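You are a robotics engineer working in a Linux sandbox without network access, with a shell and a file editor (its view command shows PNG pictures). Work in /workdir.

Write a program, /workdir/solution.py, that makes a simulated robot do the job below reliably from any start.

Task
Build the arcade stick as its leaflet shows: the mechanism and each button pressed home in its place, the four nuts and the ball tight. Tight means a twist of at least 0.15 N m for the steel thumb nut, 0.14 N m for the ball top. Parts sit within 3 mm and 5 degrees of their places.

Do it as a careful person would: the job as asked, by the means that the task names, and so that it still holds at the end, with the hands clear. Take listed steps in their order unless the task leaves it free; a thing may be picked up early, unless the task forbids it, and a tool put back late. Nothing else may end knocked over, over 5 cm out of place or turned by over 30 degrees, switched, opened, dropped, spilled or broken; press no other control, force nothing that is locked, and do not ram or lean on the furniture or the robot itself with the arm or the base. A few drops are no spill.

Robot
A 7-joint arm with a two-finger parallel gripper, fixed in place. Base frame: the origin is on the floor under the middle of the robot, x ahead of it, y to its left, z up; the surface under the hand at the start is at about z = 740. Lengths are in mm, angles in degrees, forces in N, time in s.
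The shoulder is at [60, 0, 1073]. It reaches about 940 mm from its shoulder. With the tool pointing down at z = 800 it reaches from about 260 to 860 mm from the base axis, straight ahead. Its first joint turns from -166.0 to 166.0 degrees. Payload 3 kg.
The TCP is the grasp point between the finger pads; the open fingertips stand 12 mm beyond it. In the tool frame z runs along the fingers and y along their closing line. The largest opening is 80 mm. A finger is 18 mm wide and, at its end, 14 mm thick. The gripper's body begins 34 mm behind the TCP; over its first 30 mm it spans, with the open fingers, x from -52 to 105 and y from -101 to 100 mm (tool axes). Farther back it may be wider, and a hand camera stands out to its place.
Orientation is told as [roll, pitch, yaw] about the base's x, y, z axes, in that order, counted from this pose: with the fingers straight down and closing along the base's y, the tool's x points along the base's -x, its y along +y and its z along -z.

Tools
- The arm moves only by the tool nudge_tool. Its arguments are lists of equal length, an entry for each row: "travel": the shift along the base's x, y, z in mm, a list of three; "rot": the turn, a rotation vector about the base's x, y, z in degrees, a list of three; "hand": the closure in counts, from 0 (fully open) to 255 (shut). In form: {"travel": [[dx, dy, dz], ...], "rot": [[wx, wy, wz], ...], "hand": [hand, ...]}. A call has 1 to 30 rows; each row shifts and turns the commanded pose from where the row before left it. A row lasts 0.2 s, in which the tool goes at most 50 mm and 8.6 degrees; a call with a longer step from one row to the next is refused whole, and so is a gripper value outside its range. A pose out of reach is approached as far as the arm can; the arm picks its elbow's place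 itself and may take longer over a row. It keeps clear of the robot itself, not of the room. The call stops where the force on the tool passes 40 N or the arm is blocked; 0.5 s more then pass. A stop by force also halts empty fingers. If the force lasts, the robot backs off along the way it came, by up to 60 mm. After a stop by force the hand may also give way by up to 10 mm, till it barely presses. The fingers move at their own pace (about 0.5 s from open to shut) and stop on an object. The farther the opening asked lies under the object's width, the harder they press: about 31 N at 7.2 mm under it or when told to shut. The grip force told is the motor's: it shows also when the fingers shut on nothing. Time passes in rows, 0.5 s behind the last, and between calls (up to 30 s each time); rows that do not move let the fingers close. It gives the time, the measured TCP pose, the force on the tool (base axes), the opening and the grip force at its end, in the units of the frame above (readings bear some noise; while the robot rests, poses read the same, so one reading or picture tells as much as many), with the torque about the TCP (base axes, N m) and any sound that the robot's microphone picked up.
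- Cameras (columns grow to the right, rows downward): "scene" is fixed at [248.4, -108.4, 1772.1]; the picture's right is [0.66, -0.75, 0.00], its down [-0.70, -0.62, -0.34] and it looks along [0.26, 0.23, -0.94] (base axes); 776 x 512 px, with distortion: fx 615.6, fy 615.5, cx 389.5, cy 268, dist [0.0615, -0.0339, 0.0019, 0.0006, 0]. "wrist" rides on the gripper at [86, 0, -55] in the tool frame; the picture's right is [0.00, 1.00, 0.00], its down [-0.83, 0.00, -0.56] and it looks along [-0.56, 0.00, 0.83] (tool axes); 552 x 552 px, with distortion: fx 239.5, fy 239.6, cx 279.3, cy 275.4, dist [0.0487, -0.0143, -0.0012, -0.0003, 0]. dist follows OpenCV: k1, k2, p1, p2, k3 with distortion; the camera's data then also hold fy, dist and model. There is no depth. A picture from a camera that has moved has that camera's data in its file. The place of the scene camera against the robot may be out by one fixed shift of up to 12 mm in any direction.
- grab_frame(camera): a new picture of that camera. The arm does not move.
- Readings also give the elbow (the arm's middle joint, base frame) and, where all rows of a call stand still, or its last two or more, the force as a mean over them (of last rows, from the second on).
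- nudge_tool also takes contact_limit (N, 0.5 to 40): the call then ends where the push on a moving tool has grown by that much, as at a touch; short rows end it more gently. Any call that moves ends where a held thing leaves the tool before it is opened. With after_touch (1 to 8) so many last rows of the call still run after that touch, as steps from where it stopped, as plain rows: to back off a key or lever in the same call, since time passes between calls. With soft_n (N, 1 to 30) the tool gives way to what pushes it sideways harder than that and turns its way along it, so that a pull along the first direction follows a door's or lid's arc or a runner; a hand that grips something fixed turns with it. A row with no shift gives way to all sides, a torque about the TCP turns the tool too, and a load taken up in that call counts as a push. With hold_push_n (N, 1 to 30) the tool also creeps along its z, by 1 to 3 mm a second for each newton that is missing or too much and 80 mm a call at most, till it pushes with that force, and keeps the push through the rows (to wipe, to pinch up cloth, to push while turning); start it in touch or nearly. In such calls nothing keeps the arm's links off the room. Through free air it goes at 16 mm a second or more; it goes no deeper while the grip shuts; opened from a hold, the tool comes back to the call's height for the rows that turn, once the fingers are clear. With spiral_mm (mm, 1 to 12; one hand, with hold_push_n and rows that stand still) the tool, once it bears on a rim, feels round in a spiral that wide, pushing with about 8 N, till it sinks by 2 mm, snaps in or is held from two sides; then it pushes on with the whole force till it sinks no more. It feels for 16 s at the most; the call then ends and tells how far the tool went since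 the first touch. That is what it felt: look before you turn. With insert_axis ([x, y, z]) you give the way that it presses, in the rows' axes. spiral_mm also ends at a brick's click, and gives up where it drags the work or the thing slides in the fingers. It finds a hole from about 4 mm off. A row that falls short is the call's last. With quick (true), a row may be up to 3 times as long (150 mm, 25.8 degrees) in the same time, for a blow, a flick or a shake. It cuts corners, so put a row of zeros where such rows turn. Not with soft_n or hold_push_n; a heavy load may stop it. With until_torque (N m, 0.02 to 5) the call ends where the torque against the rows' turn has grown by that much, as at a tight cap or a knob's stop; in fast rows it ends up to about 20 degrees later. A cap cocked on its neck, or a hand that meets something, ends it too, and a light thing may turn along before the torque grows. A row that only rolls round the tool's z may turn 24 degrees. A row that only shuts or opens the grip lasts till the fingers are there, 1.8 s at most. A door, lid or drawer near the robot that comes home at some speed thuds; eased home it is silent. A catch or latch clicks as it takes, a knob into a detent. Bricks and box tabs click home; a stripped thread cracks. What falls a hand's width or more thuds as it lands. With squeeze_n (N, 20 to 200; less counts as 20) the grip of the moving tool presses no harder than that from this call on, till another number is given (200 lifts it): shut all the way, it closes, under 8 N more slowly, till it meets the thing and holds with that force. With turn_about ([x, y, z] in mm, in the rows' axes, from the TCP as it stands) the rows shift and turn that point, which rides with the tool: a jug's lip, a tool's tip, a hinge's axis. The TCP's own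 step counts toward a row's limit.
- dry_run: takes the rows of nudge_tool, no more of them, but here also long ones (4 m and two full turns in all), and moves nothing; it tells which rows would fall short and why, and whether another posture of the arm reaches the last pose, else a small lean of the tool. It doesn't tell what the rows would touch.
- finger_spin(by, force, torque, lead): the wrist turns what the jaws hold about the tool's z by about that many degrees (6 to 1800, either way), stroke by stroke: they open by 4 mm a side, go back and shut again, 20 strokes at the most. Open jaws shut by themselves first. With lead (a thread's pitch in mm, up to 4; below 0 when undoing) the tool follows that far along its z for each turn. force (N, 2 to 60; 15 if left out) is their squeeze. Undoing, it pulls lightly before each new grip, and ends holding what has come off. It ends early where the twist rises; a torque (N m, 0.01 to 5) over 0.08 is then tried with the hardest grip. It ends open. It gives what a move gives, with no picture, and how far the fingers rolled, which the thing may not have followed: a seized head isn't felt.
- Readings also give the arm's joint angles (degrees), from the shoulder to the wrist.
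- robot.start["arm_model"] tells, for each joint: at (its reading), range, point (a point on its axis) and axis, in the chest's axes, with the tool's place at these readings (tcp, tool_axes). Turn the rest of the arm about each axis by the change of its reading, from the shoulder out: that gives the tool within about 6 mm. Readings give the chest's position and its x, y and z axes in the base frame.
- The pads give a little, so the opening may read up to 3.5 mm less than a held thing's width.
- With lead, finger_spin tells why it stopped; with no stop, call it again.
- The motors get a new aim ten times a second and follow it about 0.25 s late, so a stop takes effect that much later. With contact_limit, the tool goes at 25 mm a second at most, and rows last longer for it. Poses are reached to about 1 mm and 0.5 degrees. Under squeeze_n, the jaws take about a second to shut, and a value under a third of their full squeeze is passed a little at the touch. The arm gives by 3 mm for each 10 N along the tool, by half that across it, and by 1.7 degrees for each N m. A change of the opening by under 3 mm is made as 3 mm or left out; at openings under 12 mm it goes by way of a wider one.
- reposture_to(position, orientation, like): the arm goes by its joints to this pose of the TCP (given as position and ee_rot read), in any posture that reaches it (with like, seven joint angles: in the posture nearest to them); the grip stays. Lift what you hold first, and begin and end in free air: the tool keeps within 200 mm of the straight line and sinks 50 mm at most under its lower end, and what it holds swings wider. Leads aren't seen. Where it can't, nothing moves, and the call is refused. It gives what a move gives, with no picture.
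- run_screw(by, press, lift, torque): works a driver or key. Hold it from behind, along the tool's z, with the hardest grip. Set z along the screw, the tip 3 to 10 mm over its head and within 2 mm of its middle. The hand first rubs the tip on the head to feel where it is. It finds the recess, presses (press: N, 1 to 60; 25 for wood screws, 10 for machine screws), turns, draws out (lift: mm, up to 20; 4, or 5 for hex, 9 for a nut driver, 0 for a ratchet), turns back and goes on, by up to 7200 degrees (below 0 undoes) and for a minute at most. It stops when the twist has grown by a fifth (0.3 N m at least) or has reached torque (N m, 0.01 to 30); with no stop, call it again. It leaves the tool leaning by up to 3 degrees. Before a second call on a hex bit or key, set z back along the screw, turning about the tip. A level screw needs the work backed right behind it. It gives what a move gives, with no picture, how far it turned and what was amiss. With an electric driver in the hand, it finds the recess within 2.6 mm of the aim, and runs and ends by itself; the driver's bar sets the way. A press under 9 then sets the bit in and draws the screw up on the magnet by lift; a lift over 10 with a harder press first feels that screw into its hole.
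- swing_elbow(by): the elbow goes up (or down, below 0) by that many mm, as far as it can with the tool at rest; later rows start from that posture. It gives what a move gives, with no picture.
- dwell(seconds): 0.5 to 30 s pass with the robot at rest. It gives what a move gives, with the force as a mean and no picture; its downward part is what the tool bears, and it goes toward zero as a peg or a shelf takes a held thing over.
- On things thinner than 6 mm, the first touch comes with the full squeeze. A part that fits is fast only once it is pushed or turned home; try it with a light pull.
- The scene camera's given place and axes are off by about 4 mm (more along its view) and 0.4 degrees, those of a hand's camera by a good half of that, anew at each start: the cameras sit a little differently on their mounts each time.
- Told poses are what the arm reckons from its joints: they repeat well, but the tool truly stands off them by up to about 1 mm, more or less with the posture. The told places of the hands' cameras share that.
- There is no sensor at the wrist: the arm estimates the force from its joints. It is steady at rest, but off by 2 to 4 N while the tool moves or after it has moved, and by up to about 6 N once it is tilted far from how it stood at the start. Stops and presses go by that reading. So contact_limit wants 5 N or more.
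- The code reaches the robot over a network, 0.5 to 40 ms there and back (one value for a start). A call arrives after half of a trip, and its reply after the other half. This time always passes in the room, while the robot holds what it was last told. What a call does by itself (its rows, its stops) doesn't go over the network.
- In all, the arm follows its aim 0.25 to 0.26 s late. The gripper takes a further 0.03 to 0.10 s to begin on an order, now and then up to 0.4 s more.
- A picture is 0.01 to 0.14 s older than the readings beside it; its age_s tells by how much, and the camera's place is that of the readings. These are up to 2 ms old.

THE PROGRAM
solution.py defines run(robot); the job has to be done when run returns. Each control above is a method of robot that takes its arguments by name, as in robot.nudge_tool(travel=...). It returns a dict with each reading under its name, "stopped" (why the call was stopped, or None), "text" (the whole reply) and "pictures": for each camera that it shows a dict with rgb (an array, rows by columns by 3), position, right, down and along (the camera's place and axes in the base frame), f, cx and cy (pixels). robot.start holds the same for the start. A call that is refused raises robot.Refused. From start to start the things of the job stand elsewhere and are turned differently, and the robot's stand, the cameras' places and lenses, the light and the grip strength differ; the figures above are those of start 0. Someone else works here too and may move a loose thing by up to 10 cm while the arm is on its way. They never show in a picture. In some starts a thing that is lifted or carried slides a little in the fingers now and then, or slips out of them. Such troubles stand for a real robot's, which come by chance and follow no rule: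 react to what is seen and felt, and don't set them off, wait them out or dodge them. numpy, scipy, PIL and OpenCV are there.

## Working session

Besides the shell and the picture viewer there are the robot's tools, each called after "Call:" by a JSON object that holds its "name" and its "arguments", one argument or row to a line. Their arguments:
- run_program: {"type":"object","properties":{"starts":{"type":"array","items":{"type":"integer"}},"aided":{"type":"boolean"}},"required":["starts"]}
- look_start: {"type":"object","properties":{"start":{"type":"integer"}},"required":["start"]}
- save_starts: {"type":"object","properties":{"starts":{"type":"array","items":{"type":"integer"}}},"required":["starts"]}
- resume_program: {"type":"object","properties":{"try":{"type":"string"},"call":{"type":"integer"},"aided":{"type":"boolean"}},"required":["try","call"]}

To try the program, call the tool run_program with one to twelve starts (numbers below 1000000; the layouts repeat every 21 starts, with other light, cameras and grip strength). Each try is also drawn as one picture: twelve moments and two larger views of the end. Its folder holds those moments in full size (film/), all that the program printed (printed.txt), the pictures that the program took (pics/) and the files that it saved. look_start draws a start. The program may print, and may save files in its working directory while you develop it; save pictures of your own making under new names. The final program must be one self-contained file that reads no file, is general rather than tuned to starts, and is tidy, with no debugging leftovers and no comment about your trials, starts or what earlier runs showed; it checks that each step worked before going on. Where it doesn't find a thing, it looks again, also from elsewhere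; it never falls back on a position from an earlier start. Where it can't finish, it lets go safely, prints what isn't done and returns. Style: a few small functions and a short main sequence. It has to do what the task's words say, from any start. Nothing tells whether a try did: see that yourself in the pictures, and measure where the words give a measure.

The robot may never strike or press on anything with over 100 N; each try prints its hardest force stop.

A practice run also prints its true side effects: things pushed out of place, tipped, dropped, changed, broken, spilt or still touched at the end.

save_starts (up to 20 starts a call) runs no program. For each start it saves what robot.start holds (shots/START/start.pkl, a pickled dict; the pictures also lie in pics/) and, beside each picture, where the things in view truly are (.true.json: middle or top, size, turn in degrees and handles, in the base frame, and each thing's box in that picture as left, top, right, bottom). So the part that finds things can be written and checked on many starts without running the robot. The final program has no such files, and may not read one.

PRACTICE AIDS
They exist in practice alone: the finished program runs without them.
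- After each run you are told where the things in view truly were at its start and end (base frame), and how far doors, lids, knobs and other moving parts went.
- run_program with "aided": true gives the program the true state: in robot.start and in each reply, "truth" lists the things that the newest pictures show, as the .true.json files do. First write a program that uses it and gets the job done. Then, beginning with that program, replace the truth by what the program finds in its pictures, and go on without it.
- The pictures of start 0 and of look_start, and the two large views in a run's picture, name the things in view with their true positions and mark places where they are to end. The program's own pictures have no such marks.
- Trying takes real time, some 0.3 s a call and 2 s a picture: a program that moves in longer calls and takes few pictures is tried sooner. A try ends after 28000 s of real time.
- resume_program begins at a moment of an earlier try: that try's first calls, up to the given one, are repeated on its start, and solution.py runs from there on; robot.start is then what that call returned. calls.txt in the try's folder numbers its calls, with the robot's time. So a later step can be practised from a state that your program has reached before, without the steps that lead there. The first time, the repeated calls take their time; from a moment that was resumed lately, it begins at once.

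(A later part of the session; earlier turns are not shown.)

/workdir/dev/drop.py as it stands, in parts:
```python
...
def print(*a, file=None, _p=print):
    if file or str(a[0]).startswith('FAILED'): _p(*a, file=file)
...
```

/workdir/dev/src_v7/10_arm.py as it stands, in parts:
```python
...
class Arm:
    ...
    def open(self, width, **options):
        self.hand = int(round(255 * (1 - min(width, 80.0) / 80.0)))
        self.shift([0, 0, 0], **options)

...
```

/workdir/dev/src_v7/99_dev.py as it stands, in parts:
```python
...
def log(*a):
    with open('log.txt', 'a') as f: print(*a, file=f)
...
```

```bash
cd /workdir; cat dev/see.py dev/state.py; cat dev/src/35_parts.py; for d in runs/04[2-8]_start*; do echo "$d $(grep -h -A1 'ball votes' $d/log.txt | awk '/votes/{printf "(%s,%s",$3,$4} /take/{for(i=1;i<=NF;i++) if($i~/^T[0-9]/){printf " %s) ",$i; break}}' | cut -c1-150)"; done | grep '('
```

```text
"""offline helpers on top of the built sources"""
import glob,pickle,sys,time
sys.path.insert(0,'/workdir/dev')
for _f in sorted(glob.glob('/workdir/dev/src/*.py')): exec(compile(open(_f).read(),_f,'exec'))
from mont import mont
import truth as TR
np.set_printoptions(precision=2,suppress=True,linewidth=170)
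def load(run): return pickle.load(open(glob.glob(f'/workdir/runs/{run}*/shots.pkl')[0],'rb'))
KIT0=Place([585,170,740],turn([0,0,-90]))
def kitframe(i):
    o,R,yaw=TR.kit(i); return Place([o[0],o[1],740],R)
NOM=Place([86,0,-55],np.array([[0,1,0],[-.8266,0,-.5628],[-.5628,0,.8266]]).T)
def view(pic,frame=KIT0,mount=np.zeros(6)):
    if 'pose' in pic:
        tool=frame.inverse()@Place(pic['origin'],turn(pic['angle']*UP))@tool_place(pic['pose'])
    else:
        tool=View(pic,frame).camera@NOM.inverse()
    v=View(pic,frame,mount,(tool,pic.get('width',80))); v.tool=tool; v.rgb=pic['rgb']; return v
def draw(shape,v,place,z=4,pad=12,size=None,faces=False):
    e=shape.edges_from(*v.eye(place),400); uv=v.project(place.at(e[:,:3])); ok=v.free[v.cells(uv)]>0
    g=uv[(uv>0).all(1)&(uv<v.size).all(1)]
    if not len(g): return v.rgb[::2,::2].copy()
    c=(g.min(0)+g.max(0))/2; h=(g.max(0)-g.min(0)).max()/2+pad
    if size: z=size/(2*h)
    M=np.array([[z,0,z*(h-c[0])],[0,z,z*(h-c[1])]]); im=cv2.warpAffine(v.rgb,M,(int(2*h*z+.5),)*2,flags=cv2.INTER_CUBIC)
    for p,o in zip(uv,ok): cv2.circle(im,tuple(np.round(((p-c+h)*z)*16).astype(int)),16,(255,0,255) if o else (0,255,255),-1,cv2.LINE_AA,4)
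    return im
def show(p): return f'{p.point} tilt {p.tilt:.1f} az {bearing(p.axes[:,2]):.0f} yaw {p.yaw:.2f}'
def shots(run):
    out=[]
    with open(glob.glob(f'/workdir/runs/{run}/shots.pkl')[0],'rb') as f:
        while f.peek():
            s=pickle.load(f); s['rgb']=cv2.imdecode(s['rgb'],1); out.append(s)
    return out
def frame_of(s): return Place(s['origin'],turn(s['angle']*UP))
def vw(s,frame=None,mount=None): return view(s,frame or frame_of(s),s['mount'] if mount is None else mount)
class Fake:
    def __init__(s,i): s.start=pickle.load(open(f'/workdir/shots/{i}/start.pkl','rb'))
def bench_at(i):
    b=Bench(Fake(i)); k=kitframe(i); b.arm.origin,b.arm.angle=k.point,k.yaw; return b
"""bench_of(run, index): the bench as it was at a shot (exec after see.py, data.py)"""
def bench_of(run, index=-1, S=None):
    S = S or shots(run); s = S[index]; i = int(run.split('start')[1]) % 21
    b = Bench(Fake(i)); b.arm.origin, b.arm.angle = s['origin'], s['angle']; b.mount = s['mount']
    k = int(s['tag']) if s['tag'].isdigit() else 0
    b.built = [Thing(st.part, st.seat) for st in STEPS[:k]]; b.wanted = [st.part for st in STEPS[k:]]
    b.loose = [Thing(P[n], Place(p, a)) for n, p, a in s['loose']]
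    b.held = s['held'] and Thing(P[s['held'][0]], Place(*s['held'][1:]))
    return b
def log(*a): print(*a)


def button_shape(colour, body, flange):
    switch = lathe((0, 6, "black"), (3.5, 6, None), (0, 8.5, None)).faces
    switch[:, 6] *= 8       # it alone tells the underside from the top, so it counts for more than its size
    return Shape([switch]) + lathe(
        (0, 8.5, None), (body - 1.3, 8.5, colour), (body, 10.5, colour), (body, 25.5, colour), (flange, 25.5, colour),
        (flange, 28.9, colour), (flange - 1.1, 30, colour), (body - 2.1, 30, colour), (body - 2.1, 34, colour), (0, 34, None))


def ball_shape():
    arc = [(17.5 * np.sin(a), 15.5 - 17.5 * np.cos(a), "red") for a in np.radians(np.linspace(27.7, 180, 18))]
    return lathe((0, 0, "red"), *arc)


def artwork_shape():
    """The panel's outline and arrows: what still shows of it when it is fitted out."""
    shape = slab(136, 93, 0, 4, "dark", gap=7.0)
    for angle in range(0, 360, 45):
        arrow = np.array([(29.2, -5.4, 0), (41.1, 0, 0), (29.2, 5.4, 0)]) @ turn(angle * UP).T
        shape += drawn(arrow[:, :2] + STICK, 4, "white", gap=4.0)
    return shape


def panel_shape():
    holes = [(*STICK, 11), *[(x, y, 3.75) for x, y in STUDS],
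             *[(x, y, 12.3 if colour == "white" else 15.3) for colour, x, y in BUTTON_HOLES]]
    return sum((ring(x, y, radius, 4) for x, y, radius in holes), artwork_shape())


def case_shape():
    shape = patch(0, 0, 60, 30, FLOOR, "dark", 15)
    for side in (1, -1):
        shape += patch(0, side * 80.5, 125, 1, RIM, "wood", 5) + patch(side * 125.5, 0, 1, 80, RIM, "wood", 5)
        for x, y in ((126, 85.2), (98, 75.7)):
            shape += drawn([(-x, side * y), (x, side * y)], RIM, gap=5.0, closed=False)
        for x, y in ((130.2, 81), (120.7, 53)):
            shape += drawn([(side * x, -y), (side * x, y)], RIM, gap=5.0, closed=False)
    return shape


KIT = (patch(0, -150, 420, 40, MAT, "mat", 25) + patch(290, 105, 130, 20, MAT, "mat", 25)
       + patch(293, 27, 112, 49, 21, "pink", 15) + patch(-298, 32, 125, 85, 39, "dark", 30)
       + patch(0, -80, 125, 1, RIM, "wood", 12) + patch(0, 80, 125, 1, RIM, "wood", 12))
CASE, ARTWORK = case_shape(), artwork_shape()
LEAFLET = (drawn([(-210, 90), (-210, 0), (210, 0), (210, 90)], 0, gap=8.0, closed=False)
           + drawn([(76, 11), (175, 11), (175, 79), (76, 79)], 0) + patch(125, 20, 42, 5, 0, "dark", 8)
           + patch(100, 68, 16, 5, 0, "dark", 8) + patch(-25, 70, 12, 4, 0, "dark", 8)
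           + patch(62, 45, 6, 30, 0, "white", 12) + patch(187, 45, 6, 30, 0, "white", 12))
STUD = lathe((0, 0, None), (3, 0, "steel"), (3, 6.5, "steel"), (0, 6.5, None))
SHAFT = lathe((0, 0, None), (6.5, 0, "black"), (6.5, 26, "black"), (4.5, 26, None), (4.5, 27, None), (3, 27, "steel"),
              (3, 34, "steel"), (0, 34, None))      # with its sleeve, over the washer


def attitudes(tilt, step, spin=0.0, sweep=360):
    """The axes of a part at this tilt, all the way round."""
    return [turn(angle * UP) @ turn([0, tilt, 0]) @ turn(spin * UP) for angle in range(0, sweep, step)]


@dataclass(eq=False)
class Part:
    name: str
    colour: str
    shape: Shape
    grip: tuple             # where the TCP takes it from above
    width: float            # what the fingers hold there
    lying: float = 90.0     # its tilt when it lies on its side
    waist: float = None     # the height on its axis at which it is taken when it doesn't stand
    leeway: float = 0.0     # the tilt from which it still falls upright
    perch: float = None     # the height of the stand on which it comes
    yaws: tuple = None      # the tool's yaws that suit it, each with the height that it adds; any, for a round part
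    rests: list = None      # the attitudes in which it can lie
    reversible: bool = False
    spare: float = 12.0     # how much wider the fingers open
    squeeze: float = 200.0
    sure: float = 0.66      # the match from which a close look counts as having found it

    def __post_init__(self):
        self.body = np.vstack([self.shape.edges[::len(self.shape.edges) // 150 + 1, :3], [0, 0, 0]])
        self.height, self.radius = self.body[:, 2].max(), np.hypot(*self.body[:, :2].T).max()
        faces = self.shape.faces[self.shape.faces[:, 7] == SHADES.index(self.colour)]
        self.middle = np.average(faces[:, :3], axis=0, weights=faces[:, 6]) * UP
        if self.rests is None:
            self.rests = [np.eye(3)] + (attitudes(90, 15, sweep=180) if self.reversible else
                                        [turn([180, 0, 0])] + attitudes(self.lying, 20))

    def resting(self, axes, point, height):
        foot = point - axes @ self.middle
        return Place([*foot[:2], height - (self.body @ axes[2]).min()], axes)

    def blocks(self, place):
        """The obstacles that it makes, in layers from the top down."""
        points = place.at(self.body)
        top, depth, result = points[:, 2].max(), np.ptp(points[:, 2]), []
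        upper = 0.35 if self.yaws and place.tilt > 60 else 0.5
        levels = top - depth * (np.array([0, upper, 1]) if self.waist else np.linspace(0, 1, int(depth / 14) + 3))
        for height, bottom in zip(levels, levels[1:]):
            layer = points[points[:, 2] > bottom - 0.01]
            (x, y), sides, angle = cv2.minAreaRect(np.float32(layer[:, :2]))
            radius = min(sides) / 2 * (0.1 if self.yaws else max(0.3, abs(place.axes[2, 2])))
            result.append(block(x, y, sides[0] / 2 - radius, sides[1] / 2 - radius, height, angle, radius))
        return result


MECHANISM = Part(
    "joystick mechanism", "black",
    slab(45, 25.7, 0, 2.4) + slab(24.5, 24.3, 2.4, 30, "black") + ring(36, 0, 2.8, 2.4) + ring(-36, 0, 2.8, 2.4)
    + lathe((0, 30, None), (14.5, 30, "steel"), (14.5, 35, "steel"), (4.5, 35, "steel"), (4.5, 77, None),
            (3, 77, "steel"), (3, 84, None), (0, 84, None)),
    (0, 0, 62), 9, lying=95, waist=57, yaws=((0, 0), (90, 0), (180, 0), (270, 0)), spare=20,
    rests=attitudes(0, 10, sweep=180) + attitudes(95, 10, spin=90) + attitudes(116, 15))
BOARD = Part(
    "encoder board", "green",
    slab(42, 23, 0, 1.6, "green") + slab(7.3, 8, 1.6, 13, "steel") + ring(34, 0, 2.6, 1.6) + ring(-34, 0, 2.6, 1.6)
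    + slab(31, 2.3, 1.6, 7.5, "steel", y=19) + slab(31, 2.3, 1.6, 7.5, "steel", y=-19),
    (0, 0, 16.5), 16, perch=23, yaws=((90, 0), (270, 0), (0, 4.5), (180, 4.5)), rests=attitudes(0, 6, sweep=180))
PANEL = Part("control panel", "dark", panel_shape(), (6, -67.7, 6), 50.6, perch=35, yaws=((180, 0), (180, 5.5)), spare=11,
             rests=attitudes(0, 3))
NUT = Part("thumb nut", "steel",
           lathe(*[(*corner, "steel") for corner in ((3, 0), (6, 0), (6, 3), (10, 3), (10, 11))], (3, 11, None), (3, 0, None),
                 shiny=True),
           (0, 0, 15), 20, waist=3.5, leeway=30, squeeze=20, sure=0.84)
BUTTONS = {colour: Part(colour + " button", colour, button_shape(colour, body, flange), (0, 0, 34), 2 * flange,
                        lying=84, waist=25, perch=13)
           for colours, body, flange in ((("red", "yellow", "green", "blue"), 14.5, 16.4), (["white"], 11.5, 13.8))
           for colour in colours}
SLEEVE = Part("shaft sleeve", "black", lathe((0, 0, "black"), (6.5, 0, "black"), (6.5, 40, "black"), (0, 40, None)),
              (0, 0, 38), 13, waist=30, reversible=True, sure=0.78)
WASHER = Part("dust washer", "white", lathe((7, 0, "white"), (19, 0, None), (19, 2, "white"), (7, 2, None), (7, 0, None)),
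              (0, 0, 9), 38, perch=23, rests=[np.eye(3)], reversible=True)
BALL = Part("ball top", "red", ball_shape(), (0, 0, 18.5), 35, waist=15.5, rests=[np.eye(3)], squeeze=20)
runs/042_start1 (-0.3,1.7 T0.0) 
runs/042_start11 (-0.3,1.1 T0.0) 
runs/042_start41 (-0.7,0.8 T0.0) 
runs/042_start42 (0.3,1.5 T0.0) 
runs/042_start44 (-0.2,1.0 T0.0) (18.4,1.5 T69.6) (28.5,2.7 T76.3) (0.4,1.1 T0.0) 
runs/042_start45 (90.0,2.1 T179.7) (48.9,2.0 T103.4) (24.5,2.7 T81.1) (1.5,1.3 T0.0) 
runs/042_start46 (-0.1,1.3 T0.0) 
runs/042_start49 (4.5,0.7 T0.0) 
runs/042_start57 (-0.4,1.2 T0.0) 
runs/043_start1 (-0.8,0.9 T0.0) (0.0,0.9 T0.0) 
runs/043_start13 (0.4,1.0 T0.0) (0.7,0.8 T0.0) (0.2,0.9 T0.0) (0.4,0.7 T0.0) (0.3,0.9 T0.0) (0.4,0.8 T0.0) (0.2,0.9 T0.0) 
runs/043_start20 (0.7,0.7 T0.0) 
runs/043_start5 (0.6,0.7 T0.0) 
runs/043_start7 (13.9,0.7 T43.5) (0.1,2.4 T35.6) (1.2,2.4 T38.8) (0.1,0.6 T0.0) 
runs/044_start12 (2.2,0.7 T0.0) (-0.2,1.2 T0.0) (0.2,0.7 T0.0) 
runs/044_start13 (0.1,1.3 T0.0) (8.0,1.0 T0.0) (0.2,0.8 T0.0) 
runs/044_start14 (0.2,1.0 T0.0) (-0.1,0.8 T0.0) 
runs/044_start15 (0.3,1.1 T0.0) (2.0,0.9 T0.0) 
runs/044_start16 (3.8,1.2 T0.0) (-0.5,1.2 T0.0) 
runs/044_start2 (0.8,0.5 T0.0) (1.6,0.8 T0.0) 
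runs/044_start3 (90.3,1.0 T179.2) (3.4,-0.5 T0.0) (1.6,1.1 T0.0) 
runs/044_start4 (1.1,1.1 T0.0) (3.6,1.0 T0.0) 
runs/044_start6 (21.6,1.4 T41.9) 
runs/044_start8 (5.6,1.2 T0.0) (68.0,2.5 T151.3) (5.8,2.3 T72.1) (37.6,2.4 T103.5) (5.1,2.3 T74.8) (45.2,2.3 T104.2) (33.0,2.5 T73.1) (-0.0,0.6 T0.0) 
runs/044_start9 (-0.8,1.3 T0.0) (0.3,1.2 T0.0) (0.6,1.1 T0.0) (-0.4,1.1 T0.0) (-0.1,1.2 T0.0) (-0.1,1.2 T0.0) 
runs/045_start0 (1.6,0.7 T0.0) (0.5,0.8 T0.0) (1.0,0.9 T0.0) (0.3,0.7 T0.0) (0.9,0.8 T0.0) 
runs/045_start1 (-0.9,1.1 T0.0) (0.2,1.2 T0.0) (0.1,0.9 T0.0) (0.2,1.4 T0.0) (0.2,1.5 T0.0) (0.2,1.2 T0.0) (0.7,1.1 T0.0) (0.1,1.5 T0.0) 
runs/045_start10 (0.3,1.0 T0.0) (0.4,1.0 T0.0) (0.1,1.0 T0.0) (0.1,1.1 T0.0) (0.3,1.0 T0.0) 
runs/045_start12 (2.0,0.9 T0.0) (0.5,0.1 T0.0) (0.5,0.9 T0.0) 
runs/045_start13 (-0.2,0.9 T0.0) (0.1,0.9 T0.0) (0.0,1.1 T0.0) (0.2,1.0 T0.0) (0.4,1.2 T0.0) 
runs/045_start14 (0.6,1.0 T0.0) (1.2,1.1 T0.0) (1.2,0.6 T0.0) 
runs/045_start15 (0.5,0.9 T0.0) (0.1,0.8 T0.0) (0.2,1.0 T0.0) 
runs/045_start17 (0.7,0.9 T0.0) (0.2,0.9 T0.0) (0.5,0.9 T0.0) (0.3,1.0 T0.0) (0.4,0.8 T0.0) (0.2,1.1 T0.0) (0.1,1.0 T0.0) (0.7,1.0 T0.0) 
runs/045_start2 (1.3,2.2 T53.8) (3.5,2.9 T35.9) (1.1,2.4 T55.1) (1.6,1.3 T0.0) (1.1,0.9 T0.0) (0.1,0.7 T0.0) (0.6,0.7 T0.0) 
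runs/045_start7 (0.8,0.7 T0.0) (0.9,0.9 T0.0) (-0.4,0.9 T0.0) (-0.1,0.9 T0.0) (0.1,0.9 T0.0) (0.1,0.8 T0.0) (0.4,0.9 T0.0) (0.5,0.8 T0.0) 
runs/045_start8 (3.3,1.3 T0.0) 
runs/045_start9 (-0.9,1.4 T0.0) (0.3,1.2 T0.0) (0.6,1.2 T0.0) (0.8,1.2 T0.0) (0.7,1.3 T0.0) 
runs/046_start0 (2.4,0.9 T0.0) 
runs/046_start1 (-0.5,1.0 T0.0) 
runs/046_start10 (0.1,1.1 T0.0) 
runs/046_start12 (1.7,0.8 T0.0) 
runs/046_start13 (0.3,1.1 T0.0) 
runs/046_start15 (0.3,0.9 T0.0) 
runs/046_start17 (0.0,0.8 T0.0) 
runs/046_start2 (1.0,0.4 T0.0) 
runs/046_start3 (91.1,0.7 T179.5) (49.1,1.9 T106.3) (30.8,2.1 T80.4) (0.0,1.6 T0.0) 
runs/046_start6 (14.5,0.5 T0.0) (-0.7,0.7 T0.0) 
runs/046_start7 (1.5,0.7 T0.0) 
runs/046_start9 (-0.2,1.0 T0.0) 
runs/047_start0 (3.6,1.0 T0.0) 
runs/047_start1 (-0.4,1.3 T0.0) 
runs/047_start10 (-0.6,1.0 T0.0) 
runs/047_start12 (0.8,0.6 T0.0) 
runs/047_start13 (0.3,0.9 T0.0) 
runs/047_start14 (-0.8,1.1 T0.0) 
runs/047_start17 (0.2,0.9 T0.0) 
runs/047_start2 (0.7,1.0 T0.0) 
runs/047_start4 (2.8,1.2 T0.0) 
runs/047_start5 (-0.5,0.7 T0.0) 
runs/047_start7 (0.8,0.6 T0.0) 
runs/047_start9 (0.6,1.2 T0.0) 
runs/048_start63 (0.1,1.1 T0.0) 
runs/048_start66 (90.0,1.6 T179.7) (48.4,1.9 T102.7) (45.1,2.3 T103.0) (45.0,2.3 T102.8) (45.0,2.6 T103.6) (26.8,2.4 T81.1) (-0.6,0.8 T0.0) 
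runs/048_start67 (-0.8,1.0 T0.0) 
runs/048_start68 (0.6,1.8 T35.0) (-0.6,3.0 T33.5) (-0.3,1.4 T0.0) 
runs/048_start69 (5.8,1.9 T36.5) (-0.2,2.5 T97.7) (0.8,2.6 T66.2) (45.3,1.6 T102.2) (46.0,2.1 T102.1) (45.8,2.2 T102.1) (25.0,2.4 T74.1) (-0.5,0.6 T0.0) 
runs/048_start71 (1.3,0.9 T0.0) 
runs/048_start74 (-0.3,1.0 T0.0) 
runs/048_start78 (0.8,1.2 T0.0) 
runs/048_start79 (1.0,0.5 T0.0) 
runs/048_start81 (0.0,1.8 T56.0) (7.2,3.3 T55.0) (-0.2,1.8 T55.6) (5.8,3.3 T62.4) (-0.0,1.8 T57.4) (1.9,3.8 T48.1) (-0.7,2.1 T56.0) (4.7,3.0 T55.0) (0.3,1.9 T70.7) (24
runs/048_start82 (47.9,2.4 T80.8) (0.3,0.7 T0.0) 
runs/048_start83 (0.3,0.9 T0.0) 
```

```bash
cd /workdir; cat dev/src/30_shapes.py dev/src/40_sight.py dev/src/20_room.py
```

```text
# Ranges of hue, saturation and brightness, measured against the picture's white.
COLOURS = {
    "red": (-16, 16, 0.62, 2, 0.10, 9), "yellow": (40, 66, 0.58, 2, 0.30, 9), "green": (100, 170, 0.42, 2, 0.10, 9),
    "blue": (215, 250, 0.66, 2, 0.12, 9), "white": (-400, 400, -1, 0.24, 0.55, 9), "black": (-400, 400, -1, 0.52, -1, 0.44),
    "steel": (-400, 400, -1, 0.30, 0.33, 9), "dark": (-400, 400, -1, 0.40, -1, 0.62), "mat": (188, 216, 0.28, 0.72, 0.25, 9),
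    "jet": (-400, 400, -1, 0.60, -1, 0.22), "pink": (-35, 2, 0.22, 0.62, 0.40, 9), "wood": (24, 50, 0.28, 0.85, 0.25, 9)}
SHADES = list(COLOURS)


def unit(vectors):
    return vectors / (np.linalg.norm(vectors, axis=-1, keepdims=True) + 1e-12)


def table(*columns):
    return np.hstack([np.broadcast_to(column, (len(columns[0]), np.shape(column)[-1])) for column in columns])


def stations(start, end, gap):
    count = max(1, int(round(np.linalg.norm(np.subtract(end, start)) / gap)))
    return start + (np.arange(count)[:, None] + 0.5) / count * np.subtract(end, start)


class Shape:
    """A part's looks in its own frame. Rows of faces: point, normal, area, colour. Rows of edges: point,
    direction, the normals on both sides, and 1 where the edge shows even within the outline.
    A shiny shape shows only where it faces upwards; elsewhere it mirrors the ground round it."""

    def __init__(self, faces=(), edges=(), solids=(), shiny=False):
        self.faces = np.vstack([np.zeros((0, 8)), *faces])
        self.edges = np.vstack([np.zeros((0, 13)), *edges])
        self.solids, self.shiny = list(solids), shiny

    def __add__(self, other):
        return Shape([self.faces, other.faces], [self.edges, other.edges], self.solids + other.solids)

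    def above(self, height):
        return Shape([self.faces[self.faces[:, 2] >= height]], [self.edges[self.edges[:, 2] >= height]], self.solids, self.shiny)

    def outline(self):
        return Shape([], [self.edges * np.r_[np.ones(12), 0]], self.solids, self.shiny)

    def in_sight(self, points, eye):
        way = points[:, None] + np.arange(0, 60, 1.9)[:, None] * unit(eye - points)[:, None]
        return ~np.any([solid(way).any(1) for solid in self.solids] + [np.zeros(len(points))], axis=0)

    def facing(self, points, normals, eye, up):
        """How squarely the faces at these points show to the eye; 0 or less where they don't."""
        return (unit(eye - points) * normals).sum(1) * (normals @ up > 0.3 if self.shiny else 1)

    def faces_from(self, eye, up, count):
        share = np.cumsum(np.maximum(self.facing(self.faces[:, :3], self.faces[:, 3:6], eye, up) - 0.15, 0) * self.faces[:, 6])
        faces = self.faces[np.searchsorted(share, stations([0], share[-1:], share[-1] / count + 1e-9)[:, 0])]
        return faces[self.in_sight(faces[:, :3] + 0.5 * faces[:, 3:6], eye)]

    def edges_from(self, eye, up, count):
        one, other = (self.facing(self.edges[:, :3], self.edges[:, i:i + 3], eye, up) > 0 for i in (6, 9))
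        edges = self.edges[(one != other) | (one & (self.edges[:, 12] > 0))]
        edges = edges[np.linspace(0, len(edges) - 1, min(count, len(edges))).astype(int)]
        return edges[self.in_sight(edges[:, :3] + 0.7 * unit(edges[:, 6:9] + edges[:, 9:12]), eye)]


def lathe(*profile, shiny=False):
    """A round solid. The profile runs from the foot outwards and up: (radius, height, colour from there on)."""
    corners, faces, edges = np.array([corner[:2] for corner in profile], float), [], []
    steps = unit(np.diff(corners, axis=0))
    normals = steps[:, ::-1] * [1, -1]

    def swept(pair, count, offset=0.0):
        angles = np.radians((np.arange(count) + offset) * 360 / count)
        return np.c_[pair[0] * np.cos(angles), pair[0] * np.sin(angles), np.full(count, pair[1])]

    for i, (radius, _, colour) in enumerate(profile[:-1]):
        before, count = profile[i - 1][2] if i else None, int(radius * 3) + 12
        if radius and (colour or before):
            edges.append(table(swept(corners[i], count), np.cross(UP, swept((1, 0), count)),
                               swept(normals[i - 1], count), swept(normals[i], count), [colour != before]))
        for spot in stations(corners[i], corners[i + 1], 2.0) if colour else []:
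            faces.append(table(swept(spot, 47), swept(normals[i], 47), [spot[0] * 0.27, SHADES.index(colour)]))
            edges.append(table(swept(spot, 47), swept(steps[i], 47), swept(normals[i], 47, -0.5),
                               swept(normals[i], 47, 0.5), [0]))
    section = cv2.fillPoly(np.zeros((512, 128), np.uint8), [np.int32(corners * 4 + [0, 4])], 1)
    return Shape(faces, edges, [lambda p: section[np.clip(p[..., 2] * 4 + 4, 0, 511).astype(int),
                                                  np.minimum(np.hypot(p[..., 0], p[..., 1]) * 4, 127).astype(int)]], shiny)


def slab(half_x, half_y, bottom, top, colour=None, x=0.0, y=0.0, gap=2.5):
    """A box whose outline shows, and its faces where they have a colour."""
    middle, half = np.array([x, y, (top + bottom) / 2]), np.array([half_x, half_y, (top - bottom) / 2])
    faces, edges = [], []
    for a, b, c in (np.roll(np.eye(3), i, 0) for i in range(3)):
        for u, v in ((b, c), (-b, c), (b, -c), (-b, -c)):
            corner = middle + half * (u + v)
            edges.append(table(stations(corner - 0.92 * half * a, corner + 0.92 * half * a, gap), a, u, v, [0]))
        grid = (stations(-half * b, half * b, gap)[:, None] + stations(-half * c, half * c, gap)).reshape(-1, 3)
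        for side in (a, -a) if colour else ():
            faces.append(table(middle + grid + half * side, side, [gap ** 2, SHADES.index(colour)]))
    return Shape(faces, edges, [lambda p: (np.abs(p - middle) < half).all(-1)])


def drawn(corners, height, colour=None, gap=2.5, closed=True):
    """A line that shows on a level face, with the colour that it encloses."""
    corners = np.c_[corners, np.full(len(corners), height)]
    sides = list(zip(corners, np.roll(corners, -1, 0)))[:None if closed else -1]
    middle = corners.mean(0)
    faces = [table(middle + 0.5 * (corners - middle), UP, [30.0, SHADES.index(colour)])] if colour else []
    return Shape(faces, [table(stations(a, b, gap), unit(b - a), UP, UP, [1]) for a, b in sides])


def ring(x, y, radius, height):
    corners = [heading(angle)[:2] for angle in np.linspace(0, 360, int(radius * 2) + 10, endpoint=False)]
    return drawn([x, y] + 1.01 * radius * np.array(corners), height, gap=9.0)


def patch(x, y, half_x, half_y, height, colour, gap):
    """A level face of one colour."""
    grid = stations([-half_x, 0, 0], [half_x, 0, 0], gap)[:, None] + stations([0, -half_y, 0], [0, half_y, 0], gap)
    return Shape([table(grid.reshape(-1, 3) + [x, y, height], UP, [10.0, SHADES.index(colour)])])


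class View:
    """A picture with its camera. The mount corrects the told place of the camera, in the camera's own axes."""

    def __init__(self, picture, frame, mount=np.zeros(6), hand=None):
        axes = Rotation.from_matrix(np.array([picture[key] for key in ("right", "down", "along")]).T).as_matrix()
        self.told, self.up = frame.inverse() @ Place(picture["position"], axes), frame.axes[2]
        self.set_mount(mount)
        self.focus, self.middle = np.array([picture["f"], picture["fy"]]), np.array([picture["cx"], picture["cy"]])
        self.distortion, self.size = picture["dist"], np.array(picture["rgb"].shape[1::-1])
        self.image = cv2.GaussianBlur(picture["rgb"].astype(np.float32), (0, 0), 0.6)
        self.free = np.pad(np.ones(self.size[::-1] - 8, np.uint8), 4)
        white = self.image[self.image.sum(2) >= np.median(self.image.sum(2))]
        if hand:
            white = self.cover(*hand)
        self.image *= 200 / np.median(white, axis=0)
        self.shades = self.classify()

    def set_mount(self, mount):
        self.camera = self.told @ Place(mount[:3], turn(mount[3:]))

    def cover(self, tool, width):
        """Rules out what the gripper hides; gives the pixels of its white body."""
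        body = self.project(tool.at([13, 0, -35]))[1].astype(int)
        self.free[body - 5:] = 0
        for side in (1, -1):
            for low, high in (((-10, -1, -9), (10, 16, 13)), ((-11, 6, -22), (11, 25, -6)), ((-11, 8, -35), (11, 33, -20))):
                corners = (box_points(low, high, 99) + [0, width / 2, 0]) * [1, side, 1]
                cv2.fillConvexPoly(self.free, cv2.convexHull(np.int32(self.project(tool.at(corners)))), 0)
        return self.image[body + 15:].reshape(-1, 3)

    def classify(self):
        hue, saturation, brightness = cv2.split(cv2.cvtColor(self.image / 200, cv2.COLOR_RGB2HSV))
        measures = ((hue + 60) % 360 - 60, 8.0), (saturation * np.minimum(1, brightness / 0.2), 0.14), (brightness, 0.14)
        return np.stack([np.prod([np.clip(np.minimum(value - low, high - value) / soft + 0.5, 0, 1)
                                  for (value, soft), low, high in zip(measures, limits[::2], limits[1::2])], axis=0)
                         for limits in COLOURS.values()], axis=-1)

    def project(self, points, mount=None):
        camera = self.camera if mount is None else self.camera @ Place(mount[:3], turn(mount[3:]))
        local = (points - camera.point) @ camera.axes
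        x, y = np.moveaxis(local[..., :2] / np.maximum(local[..., 2:], 1e-3), -1, 0)
        k1, k2, p1, p2, k3 = self.distortion
        square = np.minimum(x * x + y * y, 3)
        gain = 1 + square * (k1 + square * (k2 + square * k3)) + 2 * (p1 * y + p2 * x)
        return np.clip(np.stack([x * gain + p2 * square, y * gain + p1 * square], -1) * self.focus + self.middle, -9e3, 9e3)

    def cells(self, pixels):
        return tuple(np.moveaxis(np.clip(pixels + 0.5, 0, self.size - 1).astype(int)[..., ::-1], -1, 0))

    def eye(self, place):
        """The camera's place, and the way up, in the frame of a part."""
        return place.inverse().at(self.camera.point), self.up @ place.axes

    def across(self, points, directions):
        """Pixels of edge points, the edges' normals in the picture, and pixels per millimetre there."""
        pixels = self.project(points)
        normals = unit(self.project(points + 0.1 * directions) - pixels)[..., ::-1] * [1, -1]
        return pixels, normals, self.focus[0] / np.abs((points - self.camera.point) @ self.camera.axes[:, 2]).clip(20)

    def find_edges(self, points, directions, reach):
        """The edges next to those expected: their pixels, normals and clearness; NaN where none can be seen."""
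        pixels, normals, scale = self.across(points, directions)
        reach = max(2.0, reach * np.median(scale))
        offsets = np.arange(-reach - 1.5, reach + 1.6, 0.25)
        probes = np.float32(pixels[:, None] + offsets[:, None] * normals[:, None])
        profile = cv2.remap(self.image, probes, None, cv2.INTER_LINEAR)
        slope, offsets = np.linalg.norm(profile[:, 4:] - profile[:, :-4], axis=-1), offsets[4:-4]
        left, here, right = slope[:, :-4], slope[:, 2:-2], slope[:, 4:]
        peaks = here * ((here >= slope[:, 1:-3]) & (here >= slope[:, 3:-1]))
        best = np.arange(len(points)), np.argmax(peaks * np.exp(-0.5 * (offsets / reach) ** 2), 1)
        offset = offsets[best[1]] + np.clip((left - right) / (4 * (left + right - 2 * here) - 1e-6), -0.5, 0.5)[best]
        clearness = np.where(self.free[self.cells(pixels)], np.clip((peaks[best] - 3) / 14, 0, 1), np.nan)
        return pixels + offset[:, None] * normals, normals, clearness


def colour_match(shape, view, place, shifts, count=90):
    """For each shift of the place: the summed match of the faces' colours, and the number of them in view."""
    faces = shape.faces_from(*view.eye(place), count)
    cells = view.cells(view.project(place.at(faces[:, :3]) + shifts[:, None]))
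    return np.array([(view.shades[(*cells, faces[:, 7].astype(int))] * view.free[cells]).sum(1), view.free[cells].sum(1)])


def edge_match(shape, view, place, shifts, slack, count=90):
    edges = shape.edges_from(*view.eye(place), count)
    points = place.at(edges[:, :3])
    _, normals, scale = view.across(points, edges[:, 3:6] @ place.axes.T)
    pixels, aside = view.project(points + shifts[:, None]), normals * np.maximum(1.2, slack * scale)[:, None]
    step = view.image[view.cells(pixels + aside)] - view.image[view.cells(pixels - aside)]
    contrast, free = np.abs(step).sum(-1), view.free[view.cells(pixels)]
    return np.array([(free * contrast / (contrast + 45)).sum(1), free.sum(1)])


def stands_out(shape, views, place):
    """How far the shape's outline parts it from what lies around it, from 0 to 1."""
    total = sum(edge_match(shape.outline(), view, place, np.zeros((1, 3)), 2.5) for view in views)[:, 0]
    return 1.3 * total[0] / (total[1] + 5)


def rough_match(shape, views, place, shifts, slack):
    colours = sum(colour_match(shape, view, place, shifts) for view in views)
    edges = sum(edge_match(shape, view, place, shifts, slack) for view in views)
    return (colours[0] / (colours[1] + 15) + edges[0] / (edges[1] + 15)) / 2


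def search(shape, views, places, span, step, keep=1, along=(0, 1)):
    """Slides each of the places over a grid along these axes; gives those that match best, each at its best spot."""
    grid = np.array(list(product(np.arange(-span, span + 0.1, step), repeat=len(along))))
    shifts = grid[np.linalg.norm(grid, axis=1) <= 1.1 * span] @ np.eye(3)[list(along)]
    matches = np.array([rough_match(shape, views, place, shifts, 0.6 * step) for place in places])
    return [Place(places[i].point + shifts[matches[i].argmax()], places[i].axes) for i in np.argsort(-matches.max(1))[:keep]]


def fit(shape, views, place, slack, reaches=(3.0, 2.0, 1.2, 1.0), count=260):
    """Moves a place till the shape's edges lie on those in the pictures. The slack tells how far it is likely to be
    out: shifts, turns, and six more numbers to correct the mount too. Gives place, match (0 to 1) and mount."""
    slack, change = np.r_[slack, np.zeros(12 - len(slack))], np.zeros(12)
    pivot, basis = place.at(shape.edges[:, :3].mean(0)), np.diag(slack)[slack > 0]
    for reach in reaches:
        now, seen = place.moved(change, pivot), []
        for view in views:
            edges = shape.edges_from(*view.eye(now), count)
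            if len(edges):
                seen.append((view, edges[:, :3], *view.find_edges(now.at(edges[:, :3]), edges[:, 3:6] @ now.axes.T, reach)))
        clearness = np.concatenate([row[4] for row in seen] + [[]])
        if np.isfinite(clearness).sum() < 12:
            return place, 0.0, change[6:]

        def misfit(trial):
            return np.concatenate([((view.project(place.moved(trial, pivot).at(points), trial[6:]) - found) * normals).sum(1)
                                   for view, points, found, normals, _ in seen])

        start = error = misfit(change)
        slopes = np.array([(misfit(change + 1e-3 * row) - start) * 1e3 for row in basis]).T
        for softness in np.array([2.0, 1.0, 0.6, 0.5, 0.5]) * max(reach, 1.0):
            weights = np.nan_to_num(clearness) / (1 + (error / softness) ** 2) * 100 / np.isfinite(clearness).sum()
            step = -np.linalg.solve(slopes.T * weights @ slopes + np.eye(len(basis)),
                                    slopes.T @ (weights * start) + change[slack > 0] / slack[slack > 0])
            error = start + slopes @ step
        change = change + step @ basis
    place = place.moved(change, pivot)
    colours = sum(colour_match(shape, view, place, np.zeros((1, 3)), 300) for view in views)[:, 0]
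    return place, (colours[0] / (colours[1] + 8) + np.nanmean(clearness / (1 + (error / 1.2) ** 4))) / 2, change[6:]


# Heights above the table and places in the kit's frame: origin under the middle of the case,
# x along the case to the right, y towards the leaflet.
MAT, FLOOR, RIM, TOP = 10.7, 19.5, 63.0, 67.0
FRONT, WALL = -230.0, 660.0     # the table's front edge, and the wall at its right end
STUDS = [(116, 71), (-116, 71), (116, -71), (-116, -71)]
STICK = (-70, -4)
BUTTON_HOLES = [("green", 6, -30), ("red", 44, -22), ("yellow", 82, -26), ("red", 6, 10), ("yellow", 44, 18),
                ("blue", 82, 14), ("white", 0, 58), ("white", 38, 58)]


def box_points(low, high, gap=9.0):
    grids = [np.linspace(a, b, max(2, int(np.ceil((b - a) / gap)) + 1)) for a, b in zip(low, high)]
    points = np.stack(np.meshgrid(*grids), -1).reshape(-1, 3)
    return points[((points == low) | (points == high)).any(1)]


HAND = np.vstack([
    box_points((-20, -102, -60), (20, 102, -34), 13), box_points((-22, -102, -100), (22, 102, -70), 22),
    box_points((-52, -46, -90), (-31, 46, -55), 16), box_points((-48, -48, -200), (48, 48, -105), 24),
    box_points((-13, -13, -26), (13, 13, 0), 13) @ turn([0, 34, 0]) + [87, 0, -56]])


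def finger_points(width):
    one = np.vstack([box_points((-9, 0, -8), (9, 14, 12), 7), box_points((-10, 8, -22), (10, 22, -8), 10),
                     box_points((-10, 10, -34), (10, 27, -22), 10)]) + [0, width / 2, 0]
    return np.vstack([one, one * [1, -1, 1]])


def block(x, y, half_x, half_y, top, angle=0.0, radius=0.0, lean=0.0):
    """An obstacle that stands on the table: a rectangle grown by a radius. It may lean towards y, by so much of its height."""
    return np.array([x, y, half_x, half_y, top, angle, radius, lean], float)


def post(x, y, radius, top):
    return block(x, y, 0, 0, top, radius=radius)


GROUND = [block(0, 0, 3000, 3000, 0), block(-2.5, -35, 433, 165, MAT), block(293, 27, 118, 54, 21),
          block(0, 0, 130, 85, FLOOR)]
STRAYS = block(0, 0, 3000, 3000, 55)     # as high as a loose part that someone may have moved anywhere
FIXTURES = [*[block(0, y, 130, 5, RIM) for y in (-80.5, 80.5)], *[block(x, 0, 5, 85, RIM) for x in (-125.5, 125.5)],
            *[block(x, y, 13, 13, RIM) for x, y in STUDS], *[post(x, y, 3, 74) for x, y in STUDS],
            post(-70, -40, 3, 30), post(-70, 32, 3, 30), post(14, 0, 6, 33), post(82, 0, 6, 33),
            post(200, -115, 4, 26), post(270, -115, 9, 23), post(270, -115, 5, 32), post(345, -115, 3, 19),
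            block(-203, 32, 12, 80, 35), block(-393, 32, 12, 80, 35), block(-335, -140, 30, 20, 23)]


def beside(points, blocks):
    """For each block and point: how far the point is outside the block's ground plan."""
    x, y, half_x, half_y, _, angle, radius, lean = np.array(blocks).T[:, :, None]
    dx, dy = points[:, 0] - x, points[:, 1] - y - lean * points[:, 2]
    c, s = np.cos(np.radians(angle)), np.sin(np.radians(angle))
    u, v = np.abs(c * dx + s * dy) - half_x, np.abs(c * dy - s * dx) - half_y
    return np.hypot(np.maximum(u, 0), np.maximum(v, 0)) + np.minimum(np.maximum(u, v), 0) - radius


def gaps(points, blocks):
    """Each point's distance from the nearest obstacle."""
    aside, above = beside(points, blocks), points[:, 2] - np.array(blocks)[:, 4:5]
    return (np.hypot(np.maximum(aside, 0), np.maximum(above, 0)) + np.minimum(np.maximum(aside, above), 0)).min(0)
```

```bash
cd /workdir; for s in 66 69; do awk '/^step 17/,0' runs/048_start$s/log.txt | grep -E 'take|set down|touch|TROUBLE' | cut -c1-200; done; cat dev/data.py | head -30
```

```text
  take ball top [496.9 121.6  32.9] T179.7 az-92 yaw-3.4 (array([496.9, 121.5,  17.4,   0. , -23.7, 120. ]), 47, 65)
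   set down 102 [ 379.9 -160.    28.2    0.    54.     0. ]
   touch -0.6
  take ball top [ 394.4 -159.3   31.5] T102.7 az-178 yaw-171.1 (array([ 379.3, -159.7,   28.1,    0. ,    8. , -178.4]), 47, 54)
   set down 90 [ 380.  -159.8   28.6    0.    -4.7  105. ]
   touch 0.6
  take ball top [ 382.6 -171.2   31.1] T103.0 az103 yaw15.5 (array([ 379.3, -156.5,   27.6,    0. ,    8. ,  102.6]), 47, 53)
   set down 90 [ 379.9 -159.5   26.6    0.    -5.1  105. ]
   touch 0.5
  take ball top [ 382.4 -170.5   31. ] T102.8 az105 yaw18.1 (array([ 378.6, -155.9,   27.6,    0. ,    8. ,  104.8]), 47, 53)
   set down 90 [ 380.1 -160.5   27.1    0.    -5.3  105. ]
   touch 0.4
  take ball top [ 383.8 -170.    31.4] T103.6 az108 yaw21.8 (array([ 379.3, -155.6,   27.8,    0. ,    8. ,  107.5]), 47, 53)
   set down 90 [ 379.9 -159.7   27.6    0.    -5.5  105. ]
   touch 0.1
  take ball top [ 384.5 -178.5   25.2] T81.1 az106 yaw13.0 (array([ 380.4, -163.8,   27.7,    0. ,  -28. ,  -74.5]), 47, -2)
   set down 0 [ 379.5 -159.5   26.1    0.    53.   315. ]
   touch 0.7
  take ball top [ 378.7 -159.5   10.7] T0.0 az0 yaw0.0 (array([ 378.7, -159.5,   29.2,    0. ,    0. ,  120. ]), 47, -106)
  take ball top [359.8 148.3   4.9] T36.5 az90 yaw0.1 (array([359.7, 157.5,  17.4,   0. ,  16. , -89.7]), 47, -3)
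   set down 0 [ 380.  -159.9   26.1    0.    52.5  300. ]
   touch 2.5
  take ball top [ 395.5 -166.7   30.1] T97.7 az160 yaw90.9 (array([ 381.1, -161.5,   28. ,    0. ,    8. ,  160.3]), 47, 53)
   set down 90 [ 380.1 -160.1   29.     0.     0.3  330. ]
   set down 90 [ 377.2 -160.    29.1    0.     0.9  330. ]
   touch -0.5
  take ball top [ 371.8 -149.3   21.4] T66.2 az-71 yaw10.8 (array([ 376.3, -162.8,   27.7,    0. ,  -12. ,  108.5]), 47, -5)
   set down 0 [ 380.1 -160.2   26.     0.    54.1  300. ]
   touch 1.0
  take ball top [ 368.2 -151.4   31.1] T102.2 az-52 yaw48.0 (array([ 377.6, -163.3,   27.8,    0. ,   -8. ,  128.4]), 47, 53)
   set down 90 [ 380.  -160.1   28.4    0.     4.    90. ]
   touch 0.1
  take ball top [ 380.1 -148.7   31.4] T102.1 az-92 yaw-2.4 (array([ 379.6, -163.8,   28.2,    0. ,   -8. ,   88. ]), 47, 53)
   set down 90 [ 380.  -160.3   28.4    0.     4.    90. ]
   touch 0.4
  take ball top [ 380.6 -148.1   31.4] T102.1 az-90 yaw-0.2 (array([ 380.6, -163.2,   28.2,    0. ,   -8. ,   89.8]), 47, 53)
   set down 90 [ 380.  -160.2   27.4    0.     4.    90. ]
   set down 90 [ 380.5 -161.7   35.1    0.     4.9   90. ]
   touch -1.3
  take ball top [ 381.7 -144.2   23.7] T74.1 az-85 yaw3.3 (array([ 382.9, -159.1,   28. ,    0. ,  -20. ,   94.5]), 47, -4)
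   set down 0 [ 380.  -159.9   26.     0.    54.4  300. ]
   touch 0.6
  take ball top [ 380.8 -161.3   10.7] T0.0 az0 yaw0.0 (array([ 380.8, -161.3,   29.2,    0. ,    0. ,  105. ]), 47, -106)
"""takes(run): for each grip: part, place, the shots that belong to it (exec after see.py)"""
P={s.part.name:s.part for s in STEPS}
def takes(run):
    S=shots(run); out=[]
    for i,s in enumerate(S):
        if s['held'] and not S[i-1]['held']:
            part=P[s['held'][0]]; c=[Place(p,a) for n,p,a in S[i-1]['loose'] if n==part.name]
            place=min(c,key=lambda p:np.linalg.norm(p.point-s['pose'][:3])); n=4 if part is BALL else 2
            j=i+1
            while j<len(S) and S[j]['held']: j+=1
            out.append(dict(run=run,part=part,place=place,exam=S[i-1-n:i-1],poised=S[i-1],taken=s,held=S[i+1:j],after=S[j:j+2]))
    return out
def runs(n): return [d.split('/')[-1]+'/..' [:0] for d in sorted(glob.glob(f'/workdir/runs/{n}_start*'))]
def true_of(s,point):
    f=frame_of(s); T=[(np.linalg.norm(f.inverse().at(t['centre'])-point),t) for t in s['truth'] or []]
    d,t=min(T,key=lambda x:x[0]) if T else (99,None)
    return (f.inverse().at(t['centre']),t['tilt']) if d<15 else None
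def crop(s,p,h=22,size=300):
    v=vw(s); c=v.project(np.array(p,float)); r=h*v.focus[0]/abs((np.array(p)-v.camera.point)@v.camera.axes[:,2]); z=size/(2*r)
    return cv2.warpAffine(s['rgb'],np.array([[z,0,z*(r-c[0])],[0,z,z*(r-c[1])]]),(size,size),flags=cv2.INTER_CUBIC)
def closest(run,name,n=4,cond=lambda t:True):
    out=[]
    for i,s in enumerate(shots(run)):
        if s['tag']=='kit': continue
        for t in s['truth'] or []:
            if name in t['name'] and cond(t):
                p=frame_of(s).inverse().at(t['centre']); v=vw(s)
                if v.free[v.cells(v.project(p))] or s['held']: out.append((np.linalg.norm(v.camera.point-p),i,s,p,t))
    return sorted(out,key=lambda x:x[0])[:n]
```

```bash
cd /workdir; cat > /tmp/c.py <<'E'
import glob,re,numpy as np
rows=[]
for d in sorted(glob.glob('runs/04[2348]_start*')):
    T=open(d+'/log.txt').read()
    up=[float(m[1]) for m in re.finditer(r'ball votes \S+ (\S+)\n  take ball top \[.*?\] T0.0',T)]
    nut=[float(m[1])-10.7 for m in re.finditer(r'examine thumb nut (?:1\.\d+|0\.9\d*) \S+ \d \[ *\S+ +\S+ +(\S+) *\] T[0-2]\.',T)]
    nut=[n for n in nut if abs(n)<3.5]
    but=[float(m[1]) for m in re.finditer(r'examine \w+ button 0\.[89]\d* \S+ \d \[ *\S+ +\S+ +(\S+) *\] T[0-3]\.',T)]
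    but=[min((b-h for h in (0,10.7,13,21)),key=abs) for b in but]
    seat=[float(m[1]) for m in re.finditer(r'at seat 0\.9\d* \[ *\S+ +\S+ +(\S+) *\]',T)]
    if up and nut and seat:
        rows.append((np.mean(up),np.median(nut),np.median(but),np.median(seat))); print(d[5:],np.round(rows[-1],2),len(up))
R=np.array(rows); print(np.corrcoef(R.T).round(2)); print(R.mean(0),R.std(0))
for k in (1,2,3):
    p=np.polyfit(R[:,k],R[:,0],1); print(k,p,np.std(R[:,0]-np.polyval(p,R[:,k])))
E
python3 /tmp/c.py
```

```text
042_start1 [1.7 1.1 0.6 0.9] 1
042_start11 [1.1 0.7 0.  0.2] 1
042_start41 [ 0.8   0.3  -0.35  0.  ] 1
042_start42 [1.5  1.1  0.4  0.45] 1
042_start44 [1.05 0.9  0.15 0.6 ] 2
042_start45 [1.3  0.8  0.1  0.65] 1
042_start46 [1.3  1.   0.6  0.85] 1
042_start49 [0.7  0.7  0.15 0.35] 1
042_start57 [1.2  0.9  0.1  0.25] 1
043_start1 [ 0.9   0.25 -0.35  0.35] 2
043_start13 [0.86 0.6  0.05 0.8 ] 7
043_start20 [0.7 0.6 0.1 0.8] 1
043_start5 [0.7 1.1 0.2 0.8] 1
043_start7 [ 0.6  0.6 -0.3  0.1] 1
044_start12 [ 0.87  0.3    nan -0.1 ] 3
044_start13 [1.03 0.6   nan 1.1 ] 3
044_start14 [ 0.9   0.55 -0.15  1.7 ] 2
044_start15 [1.   1.05  nan 1.35] 2
044_start16 [1.2  0.65  nan 1.25] 2
044_start2 [0.65 0.6   nan 1.  ] 2
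044_start3 [0.3  0.55  nan 0.35] 2
044_start4 [1.05 0.45  nan 0.9 ] 2
044_start8 [0.9 0.8 nan 1.3] 2
044_start9 [1.18 0.95 0.55 3.75] 6
048_start63 [1.1 1.  0.2 0.7] 1
048_start66 [0.8  0.6  0.15 0.3 ] 1
048_start67 [1.  0.8 0.2 0.5] 1
048_start68 [1.4 1.9 0.8 1.1] 1
048_start69 [0.6  0.85 0.5  0.7 ] 1
048_start71 [0.9  1.1  0.35 0.8 ] 1
048_start74 [1.   0.95 0.45 0.6 ] 1
048_start78 [1.2  1.   0.25 0.6 ] 1
048_start79 [ 0.5   0.55 -0.1  -0.1 ] 1
048_start81 [1.6  1.6  0.65 0.7 ] 1
048_start82 [0.7  1.1  0.65 0.8 ] 1
048_start83 [0.9  1.1  0.25 0.6 ] 1
[[1.   0.55  nan 0.25]
 [0.55 1.    nan 0.25]
 [ nan  nan  nan  nan]
 [0.25 0.25  nan 1.  ]]
[0.97751323 0.825             nan 0.75      ] [0.30332439 0.33385376        nan 0.64796691]
1 [0.49939178 0.56551501] 0.253394651427042
 ** On entry to DLASCL parameter number  4 had an illegal value
 ** On entry to DLASCL parameter number  4 had an illegal value
 ** On entry to DLASCL parameter number  4 had an illegal value
 ** On entry to DLASCL parameter number  4 had an illegal value
 ** On entry to DLASCL parameter number  5 had an illegal value
 ** On entry to DLASCL parameter number  4 had an illegal value
numpy/_core/fromnumeric.py:3860: RuntimeWarning: Mean of empty slice.
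  return _methods._mean(a, axis=axis, dtype=dtype,
numpy/_core/_methods.py:144: RuntimeWarning: invalid value encountered in scalar divide
  ret = ret.dtype.type(ret / rcount)
Traceback (most recent call last):
  File "/tmp/c.py", line 15, in <module>
    p=np.polyfit(R[:,k],R[:,0],1); print(k,p,np.std(R[:,0]-np.polyval(p,R[:,k])))
numpy.linalg.LinAlgError: SVD did not converge in Linear Least Squares
```

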